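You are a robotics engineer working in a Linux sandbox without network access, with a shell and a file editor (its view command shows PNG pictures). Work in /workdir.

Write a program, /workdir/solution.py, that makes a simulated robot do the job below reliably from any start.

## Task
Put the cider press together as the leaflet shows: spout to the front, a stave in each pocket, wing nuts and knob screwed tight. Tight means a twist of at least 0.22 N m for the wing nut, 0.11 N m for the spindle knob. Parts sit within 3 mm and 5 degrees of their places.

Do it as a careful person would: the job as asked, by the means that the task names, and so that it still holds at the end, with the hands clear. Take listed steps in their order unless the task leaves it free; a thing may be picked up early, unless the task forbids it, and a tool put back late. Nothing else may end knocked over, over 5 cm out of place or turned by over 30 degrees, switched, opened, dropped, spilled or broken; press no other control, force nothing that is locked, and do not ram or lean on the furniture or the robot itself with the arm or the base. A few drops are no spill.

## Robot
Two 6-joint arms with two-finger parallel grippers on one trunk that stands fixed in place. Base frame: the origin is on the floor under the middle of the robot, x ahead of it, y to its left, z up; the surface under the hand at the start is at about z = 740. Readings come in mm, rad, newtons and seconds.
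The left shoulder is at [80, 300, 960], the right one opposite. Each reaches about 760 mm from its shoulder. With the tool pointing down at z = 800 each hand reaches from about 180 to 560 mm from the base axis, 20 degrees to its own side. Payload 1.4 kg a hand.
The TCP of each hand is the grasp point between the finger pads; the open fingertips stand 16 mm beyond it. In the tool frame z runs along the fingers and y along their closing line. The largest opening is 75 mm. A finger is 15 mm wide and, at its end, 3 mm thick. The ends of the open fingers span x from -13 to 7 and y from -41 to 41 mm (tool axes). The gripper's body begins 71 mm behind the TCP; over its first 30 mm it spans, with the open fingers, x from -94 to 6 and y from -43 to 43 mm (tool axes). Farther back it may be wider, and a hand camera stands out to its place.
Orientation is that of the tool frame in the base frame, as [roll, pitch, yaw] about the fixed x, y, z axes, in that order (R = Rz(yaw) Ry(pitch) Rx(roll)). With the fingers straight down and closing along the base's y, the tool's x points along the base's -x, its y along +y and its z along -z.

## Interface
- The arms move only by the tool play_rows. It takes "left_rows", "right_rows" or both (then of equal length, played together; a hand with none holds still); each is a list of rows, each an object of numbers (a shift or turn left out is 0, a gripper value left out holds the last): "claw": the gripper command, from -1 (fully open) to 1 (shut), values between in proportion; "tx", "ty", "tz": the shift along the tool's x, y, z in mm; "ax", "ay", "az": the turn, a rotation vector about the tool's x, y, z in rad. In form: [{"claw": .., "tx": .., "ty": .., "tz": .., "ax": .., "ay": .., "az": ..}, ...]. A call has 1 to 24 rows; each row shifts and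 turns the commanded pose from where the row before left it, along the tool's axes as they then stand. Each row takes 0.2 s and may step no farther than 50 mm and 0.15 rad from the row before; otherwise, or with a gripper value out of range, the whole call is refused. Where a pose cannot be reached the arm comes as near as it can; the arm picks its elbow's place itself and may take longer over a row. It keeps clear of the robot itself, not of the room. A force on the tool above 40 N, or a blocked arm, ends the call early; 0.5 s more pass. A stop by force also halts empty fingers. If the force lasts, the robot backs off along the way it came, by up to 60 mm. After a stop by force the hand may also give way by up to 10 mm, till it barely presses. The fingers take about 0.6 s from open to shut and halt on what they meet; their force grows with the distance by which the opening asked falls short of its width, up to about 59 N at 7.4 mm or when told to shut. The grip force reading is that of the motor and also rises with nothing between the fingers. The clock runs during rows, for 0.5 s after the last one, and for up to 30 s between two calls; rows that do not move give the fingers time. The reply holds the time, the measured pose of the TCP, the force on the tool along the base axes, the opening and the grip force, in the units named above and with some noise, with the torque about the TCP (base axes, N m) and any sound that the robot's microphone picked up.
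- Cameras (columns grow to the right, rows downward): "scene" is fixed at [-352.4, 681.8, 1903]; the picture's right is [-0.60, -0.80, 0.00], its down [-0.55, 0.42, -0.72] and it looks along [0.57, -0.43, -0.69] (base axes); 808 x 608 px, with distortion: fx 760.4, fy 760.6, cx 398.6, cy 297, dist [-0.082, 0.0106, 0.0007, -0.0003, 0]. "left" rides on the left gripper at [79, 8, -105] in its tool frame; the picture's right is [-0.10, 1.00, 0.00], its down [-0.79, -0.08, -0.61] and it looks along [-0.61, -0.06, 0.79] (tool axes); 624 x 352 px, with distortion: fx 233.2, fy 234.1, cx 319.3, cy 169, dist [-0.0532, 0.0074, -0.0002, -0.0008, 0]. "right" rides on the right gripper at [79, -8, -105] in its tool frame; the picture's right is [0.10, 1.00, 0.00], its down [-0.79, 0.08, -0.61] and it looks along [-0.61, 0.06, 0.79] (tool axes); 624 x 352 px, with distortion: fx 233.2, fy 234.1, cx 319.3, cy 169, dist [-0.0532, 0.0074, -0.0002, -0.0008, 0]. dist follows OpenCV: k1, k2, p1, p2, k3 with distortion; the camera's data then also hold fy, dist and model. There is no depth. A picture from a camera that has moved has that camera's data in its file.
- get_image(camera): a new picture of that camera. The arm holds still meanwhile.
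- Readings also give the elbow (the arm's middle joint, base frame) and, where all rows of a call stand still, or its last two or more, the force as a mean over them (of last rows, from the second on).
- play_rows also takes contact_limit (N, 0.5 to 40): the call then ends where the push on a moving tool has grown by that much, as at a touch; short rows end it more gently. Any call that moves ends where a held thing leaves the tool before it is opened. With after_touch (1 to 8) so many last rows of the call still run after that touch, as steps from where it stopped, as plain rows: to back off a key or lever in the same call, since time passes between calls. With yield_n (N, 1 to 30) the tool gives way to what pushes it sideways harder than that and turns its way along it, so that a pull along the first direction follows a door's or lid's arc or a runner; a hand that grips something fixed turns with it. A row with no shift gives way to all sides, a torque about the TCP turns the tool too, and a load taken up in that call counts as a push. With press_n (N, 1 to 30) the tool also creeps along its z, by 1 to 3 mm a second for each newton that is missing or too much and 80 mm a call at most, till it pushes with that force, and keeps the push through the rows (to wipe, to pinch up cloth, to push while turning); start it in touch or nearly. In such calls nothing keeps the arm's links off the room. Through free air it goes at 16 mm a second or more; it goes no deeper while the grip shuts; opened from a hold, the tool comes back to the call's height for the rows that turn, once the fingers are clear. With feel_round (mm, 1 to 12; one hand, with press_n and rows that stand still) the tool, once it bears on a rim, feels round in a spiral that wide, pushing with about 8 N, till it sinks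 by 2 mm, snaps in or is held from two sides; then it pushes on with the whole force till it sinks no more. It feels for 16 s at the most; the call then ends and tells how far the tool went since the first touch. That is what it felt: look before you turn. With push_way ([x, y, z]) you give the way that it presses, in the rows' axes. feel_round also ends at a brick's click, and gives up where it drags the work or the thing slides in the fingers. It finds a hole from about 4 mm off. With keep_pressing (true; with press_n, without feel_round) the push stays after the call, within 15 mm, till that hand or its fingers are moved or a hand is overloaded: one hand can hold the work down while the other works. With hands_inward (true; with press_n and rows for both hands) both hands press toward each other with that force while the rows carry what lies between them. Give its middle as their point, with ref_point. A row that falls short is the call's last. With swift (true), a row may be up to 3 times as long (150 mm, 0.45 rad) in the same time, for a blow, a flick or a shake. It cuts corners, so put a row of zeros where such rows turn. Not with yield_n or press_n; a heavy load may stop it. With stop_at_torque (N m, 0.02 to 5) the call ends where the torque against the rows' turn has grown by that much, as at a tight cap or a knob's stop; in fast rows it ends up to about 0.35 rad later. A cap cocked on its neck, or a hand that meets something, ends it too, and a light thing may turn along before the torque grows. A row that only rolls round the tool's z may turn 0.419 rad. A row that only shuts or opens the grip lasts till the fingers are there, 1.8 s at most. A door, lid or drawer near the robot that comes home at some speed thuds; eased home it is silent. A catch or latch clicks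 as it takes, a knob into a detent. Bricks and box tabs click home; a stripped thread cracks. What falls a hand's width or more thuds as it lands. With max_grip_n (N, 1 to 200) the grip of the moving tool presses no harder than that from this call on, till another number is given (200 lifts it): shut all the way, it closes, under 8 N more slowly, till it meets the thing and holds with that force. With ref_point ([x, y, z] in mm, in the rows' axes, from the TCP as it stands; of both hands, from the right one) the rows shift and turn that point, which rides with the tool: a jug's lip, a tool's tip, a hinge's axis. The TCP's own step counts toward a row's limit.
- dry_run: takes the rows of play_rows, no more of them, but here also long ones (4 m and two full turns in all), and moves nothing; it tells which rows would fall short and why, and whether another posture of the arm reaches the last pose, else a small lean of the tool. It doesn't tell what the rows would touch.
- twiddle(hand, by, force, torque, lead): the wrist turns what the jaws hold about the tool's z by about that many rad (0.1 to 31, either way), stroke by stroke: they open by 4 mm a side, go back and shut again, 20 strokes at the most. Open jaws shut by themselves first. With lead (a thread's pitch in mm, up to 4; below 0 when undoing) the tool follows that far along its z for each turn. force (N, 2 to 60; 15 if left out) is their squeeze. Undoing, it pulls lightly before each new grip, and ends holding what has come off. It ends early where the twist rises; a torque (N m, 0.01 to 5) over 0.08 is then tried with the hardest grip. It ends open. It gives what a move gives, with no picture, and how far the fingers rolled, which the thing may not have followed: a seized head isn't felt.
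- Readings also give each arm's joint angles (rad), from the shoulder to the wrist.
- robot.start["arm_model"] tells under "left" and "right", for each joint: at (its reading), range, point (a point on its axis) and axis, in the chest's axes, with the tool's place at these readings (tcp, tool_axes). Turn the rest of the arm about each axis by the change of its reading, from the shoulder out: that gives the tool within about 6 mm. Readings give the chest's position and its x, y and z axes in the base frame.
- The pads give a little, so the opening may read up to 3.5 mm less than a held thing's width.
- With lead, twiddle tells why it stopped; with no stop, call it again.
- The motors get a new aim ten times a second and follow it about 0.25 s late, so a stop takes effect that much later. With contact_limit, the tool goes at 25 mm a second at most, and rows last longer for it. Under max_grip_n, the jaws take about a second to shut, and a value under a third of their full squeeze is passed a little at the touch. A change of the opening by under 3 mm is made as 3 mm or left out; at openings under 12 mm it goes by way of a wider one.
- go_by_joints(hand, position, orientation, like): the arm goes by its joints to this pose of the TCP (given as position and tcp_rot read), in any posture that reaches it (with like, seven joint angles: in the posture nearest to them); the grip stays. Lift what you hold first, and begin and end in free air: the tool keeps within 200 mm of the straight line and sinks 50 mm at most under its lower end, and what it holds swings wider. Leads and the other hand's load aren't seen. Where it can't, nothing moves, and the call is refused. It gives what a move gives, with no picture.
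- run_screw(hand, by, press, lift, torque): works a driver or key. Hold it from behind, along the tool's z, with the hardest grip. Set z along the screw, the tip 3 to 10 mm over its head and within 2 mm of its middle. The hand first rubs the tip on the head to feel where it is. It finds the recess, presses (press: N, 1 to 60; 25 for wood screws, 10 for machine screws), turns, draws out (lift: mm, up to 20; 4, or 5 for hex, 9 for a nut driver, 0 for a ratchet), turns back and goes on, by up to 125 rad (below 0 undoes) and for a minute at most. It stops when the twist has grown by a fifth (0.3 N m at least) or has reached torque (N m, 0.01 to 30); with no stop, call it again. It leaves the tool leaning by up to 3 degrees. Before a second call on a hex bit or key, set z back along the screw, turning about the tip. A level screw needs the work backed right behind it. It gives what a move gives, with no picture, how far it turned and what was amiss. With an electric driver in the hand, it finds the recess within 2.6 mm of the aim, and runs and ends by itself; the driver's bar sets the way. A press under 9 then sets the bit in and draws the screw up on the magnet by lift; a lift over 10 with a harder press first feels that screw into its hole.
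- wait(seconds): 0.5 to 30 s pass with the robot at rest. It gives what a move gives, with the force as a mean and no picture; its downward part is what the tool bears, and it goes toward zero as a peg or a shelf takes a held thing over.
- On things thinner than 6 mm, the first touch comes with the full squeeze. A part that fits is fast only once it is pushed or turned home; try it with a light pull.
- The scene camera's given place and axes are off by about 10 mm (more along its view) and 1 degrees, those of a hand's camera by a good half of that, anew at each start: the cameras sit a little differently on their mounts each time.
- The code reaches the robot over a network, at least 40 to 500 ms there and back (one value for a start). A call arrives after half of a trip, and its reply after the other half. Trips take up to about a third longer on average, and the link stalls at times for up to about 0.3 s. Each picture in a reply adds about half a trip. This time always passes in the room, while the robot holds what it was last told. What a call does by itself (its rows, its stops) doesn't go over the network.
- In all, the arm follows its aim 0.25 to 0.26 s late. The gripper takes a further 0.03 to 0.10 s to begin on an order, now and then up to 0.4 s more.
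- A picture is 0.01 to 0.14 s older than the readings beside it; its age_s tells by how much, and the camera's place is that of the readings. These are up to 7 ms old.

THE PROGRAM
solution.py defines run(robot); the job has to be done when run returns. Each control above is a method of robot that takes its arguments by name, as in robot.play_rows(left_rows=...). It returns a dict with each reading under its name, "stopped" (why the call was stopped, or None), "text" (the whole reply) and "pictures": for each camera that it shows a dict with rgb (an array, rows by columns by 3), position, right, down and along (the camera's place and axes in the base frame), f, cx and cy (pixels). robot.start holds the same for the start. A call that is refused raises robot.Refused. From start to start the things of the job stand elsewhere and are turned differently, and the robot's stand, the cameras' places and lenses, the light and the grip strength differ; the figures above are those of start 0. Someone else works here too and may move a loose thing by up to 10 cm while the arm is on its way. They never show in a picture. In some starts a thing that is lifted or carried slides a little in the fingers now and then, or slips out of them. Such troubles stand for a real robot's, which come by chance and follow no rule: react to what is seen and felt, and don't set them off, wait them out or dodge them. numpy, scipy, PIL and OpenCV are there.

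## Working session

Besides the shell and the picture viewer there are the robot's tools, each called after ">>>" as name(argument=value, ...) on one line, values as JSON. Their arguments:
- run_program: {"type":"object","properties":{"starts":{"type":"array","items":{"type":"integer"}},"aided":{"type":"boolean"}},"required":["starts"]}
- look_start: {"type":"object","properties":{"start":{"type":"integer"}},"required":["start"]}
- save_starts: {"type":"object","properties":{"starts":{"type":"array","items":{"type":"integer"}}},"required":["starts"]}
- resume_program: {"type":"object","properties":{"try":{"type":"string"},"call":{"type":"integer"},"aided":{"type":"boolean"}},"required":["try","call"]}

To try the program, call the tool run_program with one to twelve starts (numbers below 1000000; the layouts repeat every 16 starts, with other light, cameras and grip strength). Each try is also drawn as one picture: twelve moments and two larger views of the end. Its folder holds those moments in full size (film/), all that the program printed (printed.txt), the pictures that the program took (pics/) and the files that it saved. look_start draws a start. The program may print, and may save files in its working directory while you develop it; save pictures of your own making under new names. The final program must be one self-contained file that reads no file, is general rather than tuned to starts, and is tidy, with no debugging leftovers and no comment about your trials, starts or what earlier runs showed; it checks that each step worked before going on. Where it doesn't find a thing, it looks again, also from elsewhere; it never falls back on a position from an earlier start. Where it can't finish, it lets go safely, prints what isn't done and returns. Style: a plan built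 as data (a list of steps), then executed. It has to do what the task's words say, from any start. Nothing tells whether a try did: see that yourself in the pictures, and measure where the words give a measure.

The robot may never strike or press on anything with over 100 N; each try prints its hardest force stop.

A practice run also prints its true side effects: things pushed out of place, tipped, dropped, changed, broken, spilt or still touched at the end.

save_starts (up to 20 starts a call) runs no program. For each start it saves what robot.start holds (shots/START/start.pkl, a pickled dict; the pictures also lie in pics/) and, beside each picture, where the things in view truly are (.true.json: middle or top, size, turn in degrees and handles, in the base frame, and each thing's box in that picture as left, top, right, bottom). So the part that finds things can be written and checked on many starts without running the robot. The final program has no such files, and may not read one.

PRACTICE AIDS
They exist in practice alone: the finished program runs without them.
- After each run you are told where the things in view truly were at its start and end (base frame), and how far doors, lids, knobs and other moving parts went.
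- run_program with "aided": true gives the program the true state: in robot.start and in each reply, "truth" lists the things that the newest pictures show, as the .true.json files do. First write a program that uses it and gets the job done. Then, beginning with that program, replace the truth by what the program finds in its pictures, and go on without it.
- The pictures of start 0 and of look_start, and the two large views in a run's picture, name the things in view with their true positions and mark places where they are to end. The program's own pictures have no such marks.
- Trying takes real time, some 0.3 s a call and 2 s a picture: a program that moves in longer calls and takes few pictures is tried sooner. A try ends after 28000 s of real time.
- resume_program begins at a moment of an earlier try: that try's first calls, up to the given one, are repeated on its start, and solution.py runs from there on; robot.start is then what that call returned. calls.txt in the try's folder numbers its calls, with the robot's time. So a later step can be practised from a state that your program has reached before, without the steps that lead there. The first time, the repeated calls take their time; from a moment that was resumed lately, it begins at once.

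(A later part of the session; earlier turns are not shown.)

```bash
cd /workdir; cat src/q_job.py src/o_handle.py
```

```text
# ---------------------------------------------------------------- the job

ATTEMPTS = 10


def seat_under(belief, name, step, seats, above=2.5):
    """The seat on which a thing sits, no more than so far above it, with the yaw that it has there; or None."""
    pose, height = inv(belief.pose(step.on)) @ belief.pose(name), shape_of(name).middle[2]
    for seat in seats:
        off = inv(seat) @ pose
        askew = min(abs(wrap(yaw_of(off) - yaw)) for yaw in step.yaws)
        if length(off[:2, 3]) < 4 and -4 < off[2, 3] < above and lean_of(off) < 5 * DEG + 1 / height and askew < 0.15:
            return seat
    return None


class Job(Fitter):
    """The steps of the plan, each tried again after a mishap."""

    def __init__(self, robot):
        super().__init__(robot)
        self.seated, self.free_seats, self.failed, self.at_work = [], {}, [], None

    def do(self, step):
        self.failed, self.at_work = [], None
        for attempt in range(ATTEMPTS):
            try:
                if self.at_work:
                    self.recover(self.at_work)
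                return self.fit(step)
            except (Mishap, self.robot.Refused) as mishap:
                print(f"{step.name}: {mishap}")
        raise Mishap(f"the {step.name} is not in its place")

    def choose(self, step):
        """The thing for a step: the one at work, else the nearest of its kind."""
        belief = self.belief
        names = [name for name in PARTS if kind_of(name) == step.name and name not in self.seated]
        for name in (step.on, *names):
            if name not in belief.local:
                self.find(next((holder for holder, held in CONTENTS.items() if name in held and holder not in belief.local), name))
        return self.at_work if self.at_work in names else min(names, key=lambda name: belief.pose(name)[0, 3])

    def fit(self, step):
        belief, name = self.belief, self.choose(step)
        self.clear_way(step, name)
        if step.name not in self.free_seats:
            self.free_seats[step.name] = pocket_order(belief, name, step) if step.name == "stave" else list(step.seats)
        free, above = self.free_seats[step.name], step.entry + 1 if step.torque else 2.5
        if belief.parent[name] in HANDS or seat_under(belief, name, step, free, above) is None:
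            self.bring(name, seat_places(step, free[:1] if step.name == "stave" else free))
        if seat_under(belief, name, step, free, above) is None:
            self.inspect(name)
        if (seat := seat_under(belief, name, step, free, above)) is None:
            raise Mishap(f"the {name} does not sit right")
        belief.hang(name, step.on)
        if step.torque:
            self.screw_down(name, seat, step.torque)
            if seat_under(belief, name, step, [seat]) is None:
                raise Mishap(f"the {name} is tight above its seat")
        belief.pin(name, step.on, seat @ turn(2, yaw_of(inv(seat) @ belief.local[name])), spread((0.8, 0.8, 0.4), (2, 2, 90)))
        free[:] = [other for other in free if other is not seat]
        self.seated.append(name)

    def clear_way(self, step, name):
        """Move aside any loose part that lies where this step's thing is to come down."""
        belief = self.belief
        way = np.concatenate([apply(belief.pose(step.on) @ seat @ shift(z=z), shape_of(name).cloud())
                              for seat in step.seats for z in range(0, 60, 10)])
        for other in belief.things():
            if other in PARTS and other not in (name, *self.seated) and belief.parent[other] is None:
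                if shape_of(other).distances(apply(inv(belief.pose(other)), way)).min() < 15:
                    self.bring(other, spare_places(belief, other, belief.middle(step.on)))

    def bring(self, name, goals):
        """Take a thing to one of some places, by way of the table if one grip will not do."""
        belief, self.at_work = self.belief, name
        for _ in range(10):
            held = self.grips.get(belief.parent[name])
            transfer = Transfers(belief, name, goals, failed=self.failed, held=held).search()
            if transfer is None or transfer.cost > 14:
                search = Transfers(belief, name, goals, failed=self.failed, held=held).search
                transfer = search(spare_places(belief, name)) or transfer
            if transfer is None:
                self.open_up(name, goals)
                continue
            self.failed.append((transfer.hand, transfer.grip, transfer.place if held else None))
            if held:
                self.put(name, transfer.place)
            else:
                self.fetch(name, transfer.hand, transfer.grip)
            self.failed.pop()
            if held and any(transfer.place is goal for goal in goals):
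                return
        raise Mishap(f"the {name} does not get to its place")

    def open_up(self, name, goals):
        """No grip will do: move aside a loose part that is in the hand's way, or pull the thing nearer."""
        belief = self.belief
        if belief.parent[name] not in HANDS:
            near = {other: length(belief.middle(other) - belief.middle(name)) - shape_of(other).radius
                    for other in belief.children(None) if other in PARTS and other != name}
            for other in sorted((other for other in near if near[other] < 120), key=near.get):
                if Transfers(belief, name, goals, without=[other]).search(spare_places(belief, name)):
                    self.bring(other, spare_places(belief, other, belief.middle(name)))
                    self.at_work = name
                    return
            if kind_of(name) in HOOKS and (hook := find_hook(belief, name)):
                self.drag(name, *hook)
                return self.inspect(name) or self.find(name)
        raise Mishap(f"no grip takes the {name} to its place")

    def recover(self, name):
        """After a mishap: get clear, and see where the thing at work is now."""
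        belief, lost = self.belief, name not in self.belief.local
        for hand in HANDS:
            if belief.children(hand) and self.holds(hand):
                self.steer(hand, moved(belief.pose(hand), lift_for(belief, name) * UP), 8, push=NO_PUSH)
                self.check_hold(name)
                return
            if belief.children(hand):
                belief.hang(name, None)
                lost = True
            if hand in self.grips:
                self.steer(hand, belief.pose(hand), opening=self.grips.pop(hand).opening, push=NO_PUSH)
            if Room(belief, hand).clearance(belief.pose(hand)[None], belief.opening[hand])[0] < 8:
                self.back_off(hand)
        if lost or not self.inspect(name):
            self.find(name)

    def withdraw(self):
        """Set down whatever is still held, and take both hands well away."""
        for hand in HANDS:
            for name in self.belief.children(hand):
                try:
                    self.bring(name, spare_places(self.belief, name))
                except (Mishap, self.robot.Refused):
                    self.steer(hand, moved(self.belief.pose(hand), -300 * UP), contact_limit=10)
                    self.play(hand, [self.aim[hand]], FULL_OPENING)
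                    self.belief.forget(name)
                    self.back_off(hand)
        for hand in HANDS:
            if not self.go(hand, REST[hand]):
                self.back_off(hand)


def run(robot):
    job, left = Job(robot), list(PLAN)
    try:
        job.survey()
        while left:
            job.do(left[0])
            left.pop(0)
    except (Mishap, robot.Refused) as mishap:
        print(f"Giving up: {mishap}.  Not done: {', '.join(step.name for step in left)}.")
    job.withdraw()
# ---------------------------------------------------------------- taking and putting

# Where a held thing may wait beside or above the height from which it comes down.
STANDOFFS = np.array([(r * math.cos(a), r * math.sin(a), z) for z in (16, 8, 0)
                      for r, a in ((0, 0), *((20, a) for a in degrees(0, 330, 30)))])
# How a thing may have been nudged where it lies, and how it may have slid between the pads.
NUDGED, SLID = spread((9, 9, 1), (1, 1, 9)), spread((5, 0.3, 5), (3, 12, 3))


def mating_points(name):
    """Where a thing first meets its place."""
    height = {"pan": 12.0, "yoke": 18.0}.get(kind_of(name))
    return np.array([(0, y, height) for y in (-POST_Y, POST_Y)] if height else [(0, 0, 0.0)])


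def points_round(pose, name):
    """Points that an onlooker should see of a thing at a pose and of what it goes onto or into."""
    around = [(r * math.cos(a), r * math.sin(a), z) for r, z in ((20, 4), (20, -9)) for a in degrees(0, 300, 60)]
    return apply(pose, (mating_points(name)[:, None] + around).reshape(-1, 3))


class Handler(Scout):
    """Arms that take things and put them in their places."""

    def __init__(self, robot):
        super().__init__(robot)
        self.grips = {}

    def holds(self, hand):
        return abs(self.belief.opening[hand] + 1.5 - self.grips[hand].width) < 3

    def fetch(self, name, hand, grip):
        """Take a thing, checking by eye where it lies and by the opening that it is held."""
        belief = self.belief

        def tool(far=0.0):
            pose = belief.pose(name) @ grip.pose
            return moved(pose, far * way_out(pose))

        planned = tool()
        self.make_way(hand, [planned, tool(BACK_OFF)], grip.opening)
        self.travel(hand, belief.joints_to_read(hand, tool(BACK_OFF)), grip.opening)
        for far in (22, 0):
            belief.loosen(name, spread(0.5, 0.5))
            view = self.look(hand, skip=[name])
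            if not view.match(name, slack=belief.own_axes(name, NUDGED, shift(*belief.middle(name))) if far else None):
                raise Mishap(f"the {name} is not where it was")
            if np.greater(gap(planned, tool()), (10, 0.2)).any():
                raise Mishap(f"the {name} has moved")
            self.steer(hand, tool(far), 12)
        for _ in range(2):
            if gap(belief.pose(hand), tool())[0] > 1.5:
                self.steer(hand, tool())
        self.play(hand, [self.aim[hand]], 0)
        self.grips[hand] = grip
        if not self.holds(hand):
            raise Mishap(f"the fingers closed to {belief.opening[hand]} mm on the {name}")
        rise = lift_for(belief, name)
        belief.hang(name, hand)
        belief.local[name] = belief.local[name] @ grip.pose @ inv(grip.settled)
        belief.loosen(name, spread((0.7, 3, 0.7), (3, 1.5, 3)), belief.pose(hand) @ shift(*PAD))
        if grip.square:
            into = adjoint(grip.settled @ shift(*PAD))
            square = spread((50, 0.3, 50), (grip.square, 50, grip.square))
            belief.pin(name, hand, inv(grip.settled), into @ square @ into.T)
        self.steer(hand, moved(belief.pose(hand), rise * UP), 8)
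        self.check_hold(name)

    def drag(self, name, hand, tool, pull):
        """Pull a ring nearer with the shut fingers hooked inside its rim."""
        belief, hook = self.belief, inv(self.belief.pose(name)) @ tool
        self.make_way(hand, [tool, moved(tool, pull)], 0)
        self.travel(hand, belief.joints_to_read(hand, moved(tool, 25 * UP)), 0)
        if not self.look(hand, name).fits[name].good:
            raise Mishap(f"the {name} is not where it was")
        self.steer(hand, belief.pose(name) @ hook, 8)
        self.steer(hand, moved(belief.pose(name) @ hook, pull), 8, push=NO_PUSH)
        belief.local[name] = moved(belief.local[name], pull * (1 - 10 / length(pull)))
        belief.loosen(name, spread((8, 8, 0), (0, 0, 15)))
        self.steer(hand, moved(belief.pose(hand), 35 * UP - 8 * unit(pull)), 12)

    def check_hold(self, name, *others):
        """See how a thing sits in the fingers; the answer is how far it has turned in them."""
        belief, hand = self.belief, self.belief.parent[name]
        if not self.holds(hand):
            raise Mishap(f"the {name} has left the fingers")
        before, pads = belief.local[name], belief.pose(hand) @ shift(*PAD)
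        belief.loosen(name, spread((0.5, 0.05, 0.5), (0.1, 1, 0.1)), pads)
        view = self.view(hand)
        view.match(name, slack=belief.own_axes(name, SLID, pads))
        view.correct(others, skip=[name], most=2)
        return gap(before, belief.local[name])[1]

    def tool_for(self, name, place, height=0.0):
        """The tool's pose with which the held thing is that far above its place."""
        return moved(self.belief.pose(place.parent) @ place.pose @ inv(self.belief.local[name]), height * UP)

    def off(self, name, place):
        """How a thing is off its place, in the axes of that place."""
        return six_of(inv(self.belief.pose(place.parent) @ place.pose) @ self.belief.pose(name))

    def put(self, name, place):
        belief, hand = self.belief, self.belief.parent[name]
        width = self.grips[hand].width
        self.make_way(hand, [self.tool_for(name, place, height) for height in (0, place.rise)], width)
        tools = np.array([moved(self.tool_for(name, place, place.rise), way) for way in STANDOFFS])
        joints = belief.joints_to_read(hand, tools)
        worth = np.minimum(Room(belief, hand).clearance(tools, width, held_points(belief, hand)), 12)
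        worth += 300 * np.minimum(joint_room(joints) - LEAST_ROOM, 0)
        worth += STANDOFFS[:, 2] / 8 - np.hypot(*STANDOFFS.T[:2]) / 6
        self.travel(hand, joints[worth.argmax()])
        if self.check_hold(name) > 6 * DEG and self.grips[hand].firm:
            raise Mishap(f"the {name} has turned in the fingers")
        if place.twist:
            self.start_thread(name, place)
        elif place.final:
            self.insert(name, place)
            self.lower(name, place)
        else:
            self.steer(hand, self.tool_for(name, place, 5), 14, push=NO_PUSH)
        if not place.drop:
            self.steer(hand, self.tool_for(name, place, -1), 4, push=-belief.load(hand)[0] * UP)
        self.let_go(name, place)

    def doubt(self, name, place):
        """How unsure it is where a thing's holes or foot are beside what they go onto or into."""
        cov = self.belief.relation(name, place.parent)[2]
        intos = [adjoint(shift(*-point))[:2] for point in mating_points(name)]
        return math.sqrt(max(np.linalg.eigvalsh(into @ cov @ into.T)[-1] for into in intos))

    def align(self, name, place, height, careful):
        """Bring a thing to a height above its place, by the hand's own camera and if need be by the other's."""
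        belief, hand = self.belief, self.belief.parent[name]
        self.steer(hand, self.tool_for(name, place, height + 3))
        self.check_hold(name, place.parent)
        if careful or self.doubt(name, place) > 0.5:
            low = belief.links_at(hand, belief.joints_to_read(hand, self.tool_for(name, place)))
            sight = belief.pose(name)[:3, 3] - belief.pose(hand + " camera")[:3, 3]
            if self.take_post(OTHER[hand], points_round(belief.pose(name), name), sight, arm_shapes(low, FULL_OPENING / 2)):
                self.look(OTHER[hand], place.parent, name)
        for _ in range(3):
            self.steer(hand, self.tool_for(name, place, height))
            if length(self.off(name, place)[:2]) < 1.2:
                break

    def insert(self, name, place):
        """Get a thing started in or on its place: straight in, else feeling round with a light touch."""
        hand, entry = self.belief.parent[name], place.rise - HOVER
        for attempt in range(4):
            self.align(name, place, entry + 3, attempt > 0)
            self.steer(hand, self.tool_for(name, place, entry - 6), 1.5, push=NO_PUSH)
            for radius in (2.5, 4.5):
                if self.off(name, place)[2] < entry - 3:
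                    return
                self.feel_round(name, place, entry - 1, radius)
            if self.off(name, place)[2] < entry - 3:
                return
            self.steer(hand, self.tool_for(name, place, place.rise), push=NO_PUSH)
        raise Mishap(f"the {name} does not go in")

    def lower(self, name, place):
        """Take a started thing down in stages, working it free where it catches."""
        hand, radii = self.belief.parent[name], [2, 3, 4, 5, 3, 5]
        while (height := self.off(name, place)[2]) > 3:
            goal = max(height - (35 if height > 45 else 14), 0)
            self.steer(hand, self.tool_for(name, place, goal), 8 if height > 45 else 3, push=NO_PUSH)
            while (height := self.off(name, place)[2]) > goal + 3:
                if not radii:
                    raise Mishap(f"the {name} sticks {height:.0f} mm above its place")
                self.feel_round(name, place, height - 1, radii.pop(0))
                self.steer(hand, self.tool_for(name, place, goal), 3, push=NO_PUSH)

    def feel_round(self, name, place, height, radius):
        """Slide a thing round in a spiral under a light push, turning it to and fro, and then try it deeper."""
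        belief, hand = self.belief, self.belief.parent[name]
        part = np.linspace(0, 1, 22)
        ways = np.c_[np.cos(part * 6 * PI), np.sin(part * 6 * PI), 0 * part] * (0.2 + 0.8 * part[:, None]) * radius
        yaws = np.sin(part * 4 * PI) * part * min(radius / shape_of(name).radius, 0.07)
        middle, axis = belief.reading_for(hand, self.tool_for(name, place, height)), belief.local[name]
        tools = [moved(middle @ axis @ turn(2, yaw) @ inv(axis), way) for way, yaw in zip(ways, yaws)]
        self.drive(hand, joints_for(hand, np.array([*tools, middle, moved(middle, -4 * UP)])), push=-0.8 * UP)

    def start_thread(self, name, place):
        """Press a nut or knob on its thread and turn it, till a light pull no longer lifts it."""
        hand = self.belief.parent[name]
        turned = [place._replace(pose=place.pose @ turn(2, -angle)) for angle in np.linspace(0, place.twist, 10)]
        for attempt in range(6):
            self.align(name, place, place.rise - HOVER + 3, attempt > 0)
            self.steer(hand, self.tool_for(name, place), 1.5, push=-1.5 * UP)
            if attempt:
                self.feel_round(name, place, 0, 1.5 + 0.5 * attempt)
            self.trace(hand, [self.tool_for(name, each) for each in turned], -2.5 * UP)
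            low = self.belief.pose(hand)
            self.steer(hand, moved(low, 8 * UP), 2, push=NO_PUSH)
            if self.belief.pose(hand)[2, 3] - low[2, 3] < 4.5:
                self.steer(hand, low, push=NO_PUSH)
                return
        raise Mishap(f"the {name} does not catch its thread")

    def let_go(self, name, place):
        """Open the fingers, draw back, and see where the thing has come to rest."""
        belief, hand = self.belief, self.belief.parent[name]
        belief.hang(name, place.parent)
        self.steer(hand, belief.pose(hand), opening=self.grips.pop(hand).opening, push=NO_PUSH)
        if not place.twist:
            belief.local[name] = shift(z=-place.drop) @ belief.local[name]
        belief.loosen(name, spread(1.5, 2))
        self.back_off(hand)
        if not self.look(hand, skip=[name]).match(name, slack=ASTRAY) and not self.inspect(name):
            raise Mishap(f"the {name} is not seen where it was let go")

    def back_off(self, hand):
        tool = self.belief.pose(hand)
        self.steer(hand, moved(tool, BACK_OFF * way_out(tool)), 15)
```

```bash
cd /workdir; cat src/i_grips.py src/j_plan.py src/m_steps.py
```

```text
# ---------------------------------------------------------------- grips and room

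# The tool's pose in a thing's frame as the fingers close and once the pads have squared the thing, its width there,
# the opening before and after, a rating, within how many degrees the pads square it (0 if they do not), and
# whether it keeps still enough in them to be seated.
Grip = collections.namedtuple("Grip", "pose settled width opening cost square firm")
PAD = np.array([-2.0, 0.0, 8.0])
ALONG, ACROSS, ALL_ROUND = (0, PI), (PI / 2, -PI / 2), degrees(0, 345, 15)
FAR = 40.0


def pinches(point, headings, width, spare, cost=0.0, tilts=(-20, 75), back=0.0, poses=(np.eye(4),), square=0.0,
            firm=True, leans=(0,)):
    """Grips with the pads on a point, or that far back from it, at every tilt about the closing line.

    Leaning ones meet the thing's faces at an angle and turn it as they close, which gives some more reach.
    """
    grips = []
    for pose, heading, lean in itertools.product(poses, headings, leans):
        for tilt in degrees(*tilts, 5 if firm and not lean else 10):
            tools = (pose @ stand(*point, heading) @ turn(0, np.array([lean * DEG, 0])) @ tool_pose((0, 0, 0), 0, tilt)
                     @ shift(*-PAD - back * UP))
            grips.append(Grip(*tools, width, width + spare + abs(lean) / 4,
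                              cost + min(abs(tilt - 0.3), 1) + (6 + abs(lean) / 4 if lean else 0), square, firm))
    return grips


def hand_points(opening):
    """Points on the fingers and the gripper's body, for one opening or many, and the room each point needs."""
    fingers, body = finger_points(0.0), GRIPPER_BODY.cloud(13)
    points = np.r_[fingers, body]
    apart = np.r_[np.sign(np.arange(len(fingers)) // 2 % 2 - 0.5), np.zeros(len(body))][:, None] * (0, 0.5, 0)
    return points + np.asarray(opening)[..., None, None] * apart, np.interp(points[:, 2], (-62, -10), (5, 0.5))


def yoke_grips():
    half, fine = turn(2, np.array(ALONG)), degrees(0, 352.5, 7.5)
    for y in (0, 35, 65, 90):
        yield from pinches((0, y, 33), ACROSS, 33.6, 14, (y / 30) ** 2, poses=half[:1 + (y > 0)], square=0.5)
    for y in (-85, -60, -32, 32, 60, 85):
        sides = [shift(6.5 * side, y, 31) @ turn(1, side * PI / 2) @ turn(2, PI / 2) for side in (-1, 1)]
        yield from pinches((0, 0, 0), ALONG, 25.5, 14, 2 + (y / 30) ** 2, (-20, 60), poses=sides, square=0.7,
                           firm=abs(y) < 70, leans=(0, -15, 15, -30, 30))
    yield from pinches((0, 0, 55), degrees(30, 330, 60), 26.8, 12, 1.5, (10, 75))
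    yield from pinches((0, 0, 89), ALONG + ACROSS, 9.6, 14, 4, (10, 110))
    yield from pinches((0, 0, 77.5), fine, 22, 14, 6, (20, 90), firm=False)
    yield from pinches((0, 0, 99.5), fine, 7.4, 14, 7, (20, 90), 3, firm=False)


@functools.lru_cache(None)
def grips_on(kind):
    """Every way to hold a kind of thing that keeps the rest of the hand off it."""
    rim, half = turn(2, ALL_ROUND), turn(2, np.array(ALONG))
    grips = {
        "pan": lambda: pinches((78.5, 0, 15), ACROSS, 3, 11, 0, (-20, 55), 0, turn(2, degrees(0, 350, 10)), 1.5),
        "stave": lambda: [*pinches((0, 0, 87), ACROSS, 10, 12, square=0.35),
                          *pinches((0, 0, 88), ALONG, 32, 9, 1, square=0.6),
                          *pinches((0, 0, 93), ACROSS, 10, 8, 2, back=3, square=0.35),
                          *pinches((0, 0, 94), ALONG, 32, 6, 3, back=3, square=0.6),
                          *pinches((0, 7, 93), ACROSS, 10, 8, 2.5, back=3, poses=half, square=0.35)],
        "hoop": lambda: pinches((60.2, 0, 17), ACROSS, 13.7, 9, 0, (0, 55), poses=rim),
        "plate": lambda: [*pinches((0, 0, 88), ALL_ROUND, 29.6, 14, 0, (0, 70)),
                          *pinches((0, 0, 93), degrees(0, 352.5, 7.5), 29.6, 14, 3, (70, 80), 3)],
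        "yoke": yoke_grips,
        "washer": lambda: pinches((0, 0, 1), ALL_ROUND, 25, 9, 0, (0, 70), 4),
        "nut": lambda: [*pinches((0, 0, 12), ALONG, 18.8, 10),
                        *pinches((0, 0, 17), ACROSS, 45, 12, 1.5, (-110, 110), 3.5)],
        "wheel": lambda: [*pinches((23, 0, 7), ALONG, 7, 11, 0.5, (0, 65), 4, rim[::6], 1.5),
                          *pinches((29, 0, 7), ALONG, 7, 11, 1.5, (0, 65), 4, rim[::6], 1.5),
                          *pinches((0, 0, 8), degrees(45, 315, 90), 33.4, 9, 0, (0, 65), 3),
                          *pinches((48, 0, 7), ACROSS, 11.5, 11, 5, (0, 60), 4, rim, firm=False)],
        "knob": lambda: pinches((0, 0, 12), ALL_ROUND, 26, 12, 0, (0, 70))}[kind]()
    kept = []
    for grip in grips:
        (shut, _), (wide, need) = hand_points(grip.width), hand_points(grip.opening)
        stem = LIMBS[5].cloud(13) - WRIST_TO_TCP
        checks = (grip.settled, shut, -3.5), (grip.pose, wide, need), (grip.pose, stem, 6), (grip.settled, stem, 6)
        if all((SHAPES[kind].distances(apply(tool, points)) > room).all() for tool, points, room in checks):
            kept.append(grip)
    return kept


def way_out(tools):
    """The direction in which open fingers leave a thing: backward and up, square to the closing line."""
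    closing = tools[..., :3, 1]
    return unit(UP - closing * closing[..., 2:] - tools[..., :3, 2])


class Room:
    """What one arm has to keep clear of: the furniture, the things, the robot itself."""

    def __init__(self, belief, hand, without=(), other_arm=True, more=()):
        self.belief, self.hand = belief, hand
        (front, back), (right, left) = belief.table
        furniture = [((front - 25, back), (right, left + 25), (TABLE - 100, TABLE)),
                     ((back, back + 200), (right, left), (TABLE, 2000)), ((0, back), (right - 200, right), (TABLE, 2000))]
        items = [(boxes("table", ranges), np.eye(4)) for ranges in furniture] + [(TRUNK, np.eye(4)), *more]
        items += [(shape_of(name), belief.pose(name)) for name in belief.things()
                  if name not in without and belief.parent[name] != hand]
        if other_arm:
            items += arm_shapes(belief.arm(OTHER[hand])[0], belief.opening[OTHER[hand]])
        self.items = []
        for shape, pose in items:
            corners = apply(pose, shape.points)
            self.items.append((shape, inv(pose), corners.min(0) - FAR, corners.max(0) + FAR))

    def distances(self, points):
        """How far each point is from everything, up to FAR."""
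        flat = points.reshape(-1, 3)
        out, (x, y, z) = np.full(len(flat), FAR), np.ascontiguousarray(flat.T)
        for shape, back, low, high in self.items:
            near = np.flatnonzero((z < high[2]) & (y > low[1]) & (y < high[1]) & (x > low[0]) & (x < high[0])
                                  & (z > low[2]))
            if len(near):
                out[near] = np.minimum(out[near], shape.distances(apply(back, flat[near])))
        return out.reshape(points.shape[:-1])

    def clearance(self, tools, opening, held=None):
        """The room left round the arm, and round the points of a held thing, with the tool at each pose."""
        frames = self.belief.links_at(self.hand, self.belief.joints_to_read(self.hand, tools))
        points, need = hand_points(opening)
        parts = [(apply(tools, points), need), (apply(tools, LIMBS[5].cloud(13) - WRIST_TO_TCP), 4),
                 (apply(frames[3], LIMBS[3].cloud(22)), 10), (apply(frames[2], LIMBS[2].cloud(28)), 12)]
        if held is not None:
            parts.append((apply(tools, held), 2))
        return np.min([(self.distances(points) - need).min(-1) for points, need in parts], 0)


def arm_shapes(frames, opening):
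    return [(gripper_shape(round(opening), 2.0), frames[-1])] + [(shape, frames[link]) for link, shape in LIMBS.items()]
# ---------------------------------------------------------------- planning transfers

# Where a thing is let go: on what, its pose there, the height from which it comes straight down to that pose,
# how far it then still falls, how far it must be turnable in the grip, a rating, and whether that is its seat.
Place = collections.namedtuple("Place", "parent pose rise drop twist cost final", defaults=(0.0, 0.0, 0.0, False))
Transfer = collections.namedtuple("Transfer", "hand grip place cost")
LEAST_ROOM = 0.05
BACK_OFF = 50.0
REGRASP_COST = 9.0
# How things may be set down on the table on their way, besides upright.
LYING = {"nut": shift(0, 5, 9.4) @ turn(0, PI / 2), "yoke": shift(-31, 0, 17) @ turn(1, PI / 2),
         "stave": shift(-50, 0, 5) @ turn(1, PI / 2)}
# Where a fingertip hooks into a ring: how far from its middle, and how high.
HOOKS = {"hoop": (34, 9), "wheel": (31, 4)}


def lift_for(belief, name):
    """How far a thing has to go straight up to be clear of all the others."""
    room, heights = Room(belief, "left", [name], False), np.arange(20, 230, 8)
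    points = apply(belief.pose(name), shape_of(name).cloud()) + heights[:, None, None] * UP
    return float(heights[(room.distances(points).min(1) > 6).argmax()])


def spare_places(belief, name, shun=None):
    """Free places where a thing can be set down and taken anew, if need be well away from a point.

    They are on the table; the yoke also has its cradle, and the wheel the empty rack.
    """
    shape, room, here = shape_of(name), Room(belief, "left", [name], False), belief.pose(name)
    (front, back), (right, left) = belief.table
    rests = [np.eye(4)] if kind_of(name) != "stave" else []
    if kind_of(name) in LYING and (lean_of(here) > 0.7 or not rests):
        rests.append(LYING[kind_of(name)])
    spots = np.array([(x, y, TABLE) for x in np.arange(front + 20 + 0.8 * min(shape.radius, 60), min(back - 60, 700), 30)
                      for y in np.arange(max(right + 80, -520), min(left - 80, 520), 30)])
    room.items = room.items[4:]
    free = room.distances(spots[:, None] + [(r * math.cos(a), r * math.sin(a), 10) for a in degrees(0, 330, 30)
                                            for r in (0, 0.5 * shape.radius, 0.6 * shape.radius + 30)]).min(1)
    worth = np.where(free > 5, free - 0.1 * np.abs(spots[:, 0] - 380) + 15 * (spots[:, 0] == spots[0, 0]), -np.inf)
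    if shun is not None:
        worth[np.linalg.norm(spots - shun, axis=1) < 160 + shape.radius] = -np.inf
    places = []
    while len(places) < 220 * len(rests) and worth.max() > -np.inf:
        spot = spots[worth.argmax()]
        worth[np.linalg.norm(spots - spot, axis=1) < 100] = -np.inf
        for rest, yaw in itertools.product(rests, degrees(0, 340, 20)):
            pose = stand(*spot, yaw) @ rest
            points = apply(pose, shape.cloud(12))
            clear = room.distances(points).min()
            if clear > 15 and points[:, 0].min() > front + 8:
                places.append(Place(None, pose, 25.0, cost=(FAR - clear) / 12 + length(spot - here[:3, 3]) / 400))
    if name == "yoke" and "cradle" in belief.local:
        places = [place._replace(cost=place.cost + 4) for place in places]
        places += [Place("cradle", stand(0, 0, 9.2, yaw), 30.0) for yaw in ALONG]
    if name == "wheel" and "rack" in belief.local and not belief.children("rack"):
        places += [Place("rack", stand(0, y, 25.5, yaw), 25.0, cost=1.5) for y in (-25, 25) for yaw in degrees(0, 75, 15)]
    return places


def find_hook(belief, name):
    """A hand, a pose of its shut fingers just inside a ring's near rim, and the pull that brings the ring nearer."""
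    pose, shape, (radius, height), best = belief.pose(name), shape_of(name), HOOKS[kind_of(name)], []
    for hand in HANDS:
        room, toward = Room(belief, hand, [name], False), shoulder(hand) - pose[:3, 3]
        for aside, far in itertools.product(degrees(-50, 50, 10), (90, 60)):
            spot = stand(*pose[:3, 3], math.atan2(toward[1], toward[0]) + aside)
            pull = far * spot[:3, 0]
            swept = apply(pose, shape.cloud()) + np.linspace(0.2, 1, 5)[:, None, None] * pull + 5 * UP
            if room.distances(swept).min() < 4:
                continue
            tools = np.array([spot @ tool_pose((radius - inset, 0, height), PI, tilt) @ turn(2, roll) @ shift(z=-FINGERTIP)
                              for inset in (0, 6) for tilt in degrees(25, 50, 5) for roll in (0, *ACROSS)])
            stations = np.array([tools, moved(tools, 25 * UP), moved(tools, pull)])
            reach = joint_room(belief.joints_to_read(hand, stations)).min(0) - LEAST_ROOM
            past = shape.distances(apply(inv(pose) @ tools, finger_points(0.0)).reshape(-1, 3)).reshape(len(tools), -1)
            clear = np.minimum(room.clearance(stations, 0).min(0), past.min(1) - 2)
            best += [(far / 30 - abs(aside) + min(clear[k], 2) + min(10 * reach[k], 1.5) - 4 * tools[k, 2, 2], hand,
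                      tools[k], pull) for k in np.flatnonzero((reach > 0) & (clear > 0))]
    return max(best, key=lambda item: item[0])[1:] if best else None


class Transfers:
    """The search for a hand and a grip that take a thing to one of its places, by way of others if need be."""

    def __init__(self, belief, name, goals, more=(), failed=(), held=None, without=()):
        self.belief, self.name, self.goals, self.held = belief, name, list(goals), held
        self.grips = list(grips_on(kind_of(name)))
        self.rooms = [Room(belief, hand, [name, *without], False, more) for hand in HANDS]
        self.places, self.failed = [Place(None, belief.pose(name), lift_for(belief, name))], failed

    def stations(self, places, grips):
        """The tool's poses at places with grips (arrays that broadcast): shut on the thing, and open."""
        rise, twist = (np.array([getattr(p, field) for p in places.flat]).reshape(places.shape)
                       for field in ("rise", "twist"))
        poses = np.array([(self.belief.pose(p.parent) @ p.pose) for p in places.flat]).reshape(places.shape + (4, 4))
        tools = poses @ grips
        shut = [tools, moved(tools, rise[..., None] * UP), moved(tools, rise[..., None] * UP / 2)]
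        if twist.any():
            tools = poses @ turn(2, -twist) @ grips
            shut.append(tools)
        return poses, shut, [moved(tools, far * way_out(tools)) for far in (BACK_OFF, 0, 10, 25)]

    def rough_costs(self, places):
        """The cost of each hand and grip at each place, from reach alone."""
        closing, settled = np.array([g[:2] for g in self.grips]).transpose(1, 0, 2, 3)
        costs = []
        for place in places:
            _, shut, wide = self.stations(as_array([place]), settled if costs else closing)
            tools = np.array(shut[:2] + shut[3:] + wide[:1])
            camera = apply(shut[0], np.array([(98.0, 0, -90)]))[:, 0]
            low = (camera[:, 2] < TABLE) & (camera[:, 0] > self.belief.table[0, 0])
            room = np.array([joint_room(self.belief.joints_to_read(hand, tools)).min(0) for hand in HANDS])
            fit = (room > LEAST_ROOM) & ~low & np.array([g.firm or not place.final for g in self.grips])
            costs.append(np.where(fit, 4 * np.maximum(1 - room / 0.3, 0) ** 2 + place.cost
                                  + [g.cost / 2 + 0.05 for g in self.grips], np.inf).ravel())
        return np.array(costs)

    def clearances(self, rows, columns):
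        """The room that a hand and grip (by column) have at a place (by row), coming and going."""
        out = np.zeros(len(rows))
        for side, room in enumerate(self.rooms):
            own = np.flatnonzero(columns // len(self.grips) == side)
            if len(own):
                grips = [self.grips[k % len(self.grips)] for k in columns[own]]
                holds = np.array([grip.settled if row else grip.pose for grip, row in zip(grips, rows[own])])
                poses, shut, wide = self.stations(as_array(self.places)[rows[own]], holds)
                width, opening = np.array([(g.width, g.opening) for g in grips]).T
                points, need = hand_points(opening)
                near = apply(np.linalg.inv(poses) @ np.array(wide[2:]), points)
                past = shape_of(self.name).distances(near.reshape(-1, 3)).reshape(near.shape[:-1]) - need
                out[own] = np.min([room.clearance(np.array(shut), width).min(0), 3 * past.min((0, 2)),
                                   room.clearance(np.array(wide), opening).min(0)], 0)
        return out

    def search(self, vias=()):
        """The first transfer of the cheapest chain, or None.  Room is checked only where a chain would need it."""
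        holder = self.belief.parent[self.name]
        if holder in HANDS:
            self.grips = self.grips * bool(vias) + [self.held._replace(settled=inv(self.belief.local[self.name]))]
        self.places = self.places[:1] + self.goals + list(vias)
        costs, rows = self.rough_costs(self.places), np.arange(len(self.places))
        costs[1 + len(self.goals):] += REGRASP_COST / 2
        checked, goals = np.isinf(costs), (rows > 0) & (rows <= len(self.goals))
        if holder in HANDS:
            costs[0], checked[0] = np.inf, True
            costs[0, (HANDS.index(holder) + 1) * len(self.grips) - 1] = 0.1
        for hand, grip, place in self.failed:
            gaps = np.array([gap(grip.pose, other.pose) for other in self.grips])
            alike = np.flatnonzero((gaps < (15, 0.2)).all(1)) + HANDS.index(hand) * len(self.grips)
            for row, other in enumerate(self.places):
                if row == 0 if place is None else row and gap(place.pose, other.pose) < (9, 0.2) and other.parent == place.parent:
                    costs[row, alike] += 6
        for attempt in range(150):
            weights = costs + 0.1 * attempt * ~checked
            (come, come_grips), (go, go_grips) = chain_costs(weights, rows == 0), chain_costs(weights, goals)
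            if np.isinf(go[0]):
                return None
            chain, row = [], 0
            while not goals[row]:
                column = (weights[row] + go_grips).argmin()
                chain += [(row, column), ((weights[:, column] + go).argmin(), column)]
                row = chain[-1][0]
            if all(checked[entry] for entry in chain):
                side, k = divmod(chain[0][1], len(self.grips))
                return Transfer(HANDS[side], self.grips[k], self.places[chain[1][0]], go[0])
            through = weights + np.minimum(come[:, None] + go_grips, go[:, None] + come_grips)
            through[checked] = np.inf
            picks = {entry for entry in chain if not checked[entry]}
            for part in (rows[:1], rows[goals], rows[1 + len(self.goals):]):
                flat = through[part].ravel()
                near = np.flatnonzero(flat < go[0] + 3)
                picks |= {(part[k // costs.shape[1]], k % costs.shape[1]) for k in near[np.argsort(flat[near])[:40]]}
            entries = tuple(np.array(list(picks)).T)
            clear = np.maximum(self.clearances(*entries), 1e-9)
            costs[entries] += np.where(clear > 1e-9, 4 / (1 + clear) + 1.5 * np.maximum(1 - clear / 10, 0), np.inf)
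            checked[entries] = True
        return None


def chain_costs(weights, ends):
    """The cheapest chain of places (rows) and grips (columns) from each place and each grip to one of the ends."""
    places = np.where(ends, 0.0, np.inf)
    for _ in range(4):
        grips = (weights + places[:, None]).min(0)
        places = np.minimum(places, (weights + grips).min(1))
    return places, grips


def as_array(items):
    out = np.empty(len(items), object)
    for k, item in enumerate(items):
        out[k] = item
    return out
# ---------------------------------------------------------------- the plan

# A step puts a thing on another: the seats it may take, the yaws it may have there, how far above its seat it first
# meets what it goes onto or into, how far above the seat it may be let go, and the twist it must take (N m).
Step = collections.namedtuple("Step", "name on seats yaws entry drops torque", defaults=((0,), 0.0))
YOKE_SEAT = 158.0
POCKETS = [turn(2, angle) @ shift(56, 0, 3.2) for angle in POCKET_ANGLES]
POSTS = [shift(0, side * POST_Y, YOKE_SEAT + 43.6) for side in (1, -1)]

PLAN = [
    Step("pan", "base", [shift(z=BASE_TOP)], [0], 179.2),
    *(Step("stave", "pan", POCKETS, ALONG, 17.8, (0, 4, 8, 12)) for _ in POCKETS),
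    Step("hoop", "pan", [shift(z=85.8)], ALL_ROUND, 17.4, (8, 11)),
    Step("plate", "pan", [shift(z=21)], ALL_ROUND, 85.2),
    Step("yoke", "base", [shift(z=YOKE_SEAT)], ALONG, 39.6),
    *(Step("washer", "base", POSTS, ALL_ROUND, 14.1, (5, 7)) for _ in POSTS),
    *(Step("nut", "base", [post @ shift(z=2.5) for post in POSTS], ALL_ROUND, 11.6, (9,), 0.22) for _ in POSTS),
    Step("wheel", "yoke", [shift(z=78.5)], degrees(0, 270, 90), 23.9),
    Step("knob", "yoke", [shift(z=91.5)], ALL_ROUND, 10.9, (8,), 0.11)]
HOVER = 9.0


def seat_places(step, seats):
    return [Place(step.on, seat @ stand(0, 0, drop, yaw), step.entry - drop + HOVER, drop, 0.8 * (step.torque > 0),
                  (drop - step.drops[0]) / 4, True) for seat in seats for yaw in step.yaws for drop in step.drops]


def pocket_order(belief, stave, step):
    """The order of the pockets, planned backward: the one that is easiest beside all the others comes last."""
    pan, left, order = belief.pose(step.on), list(step.seats), []
    while left:
        left.sort(key=lambda seat: (pan @ seat)[0, 3])
        costs = []
        while len(costs) < len(left) and min(costs, default=np.inf) > 4:
            seat = left[len(costs)]
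            standing = [(shape_of(stave), pan @ other) for other in left if other is not seat]
            found = Transfers(belief, stave, seat_places(step, [seat]), standing, without=STAVES).search()
            costs.append(found.cost if found else 100)
        order.insert(0, left.pop(int(np.argmin(costs))))
    return order
```

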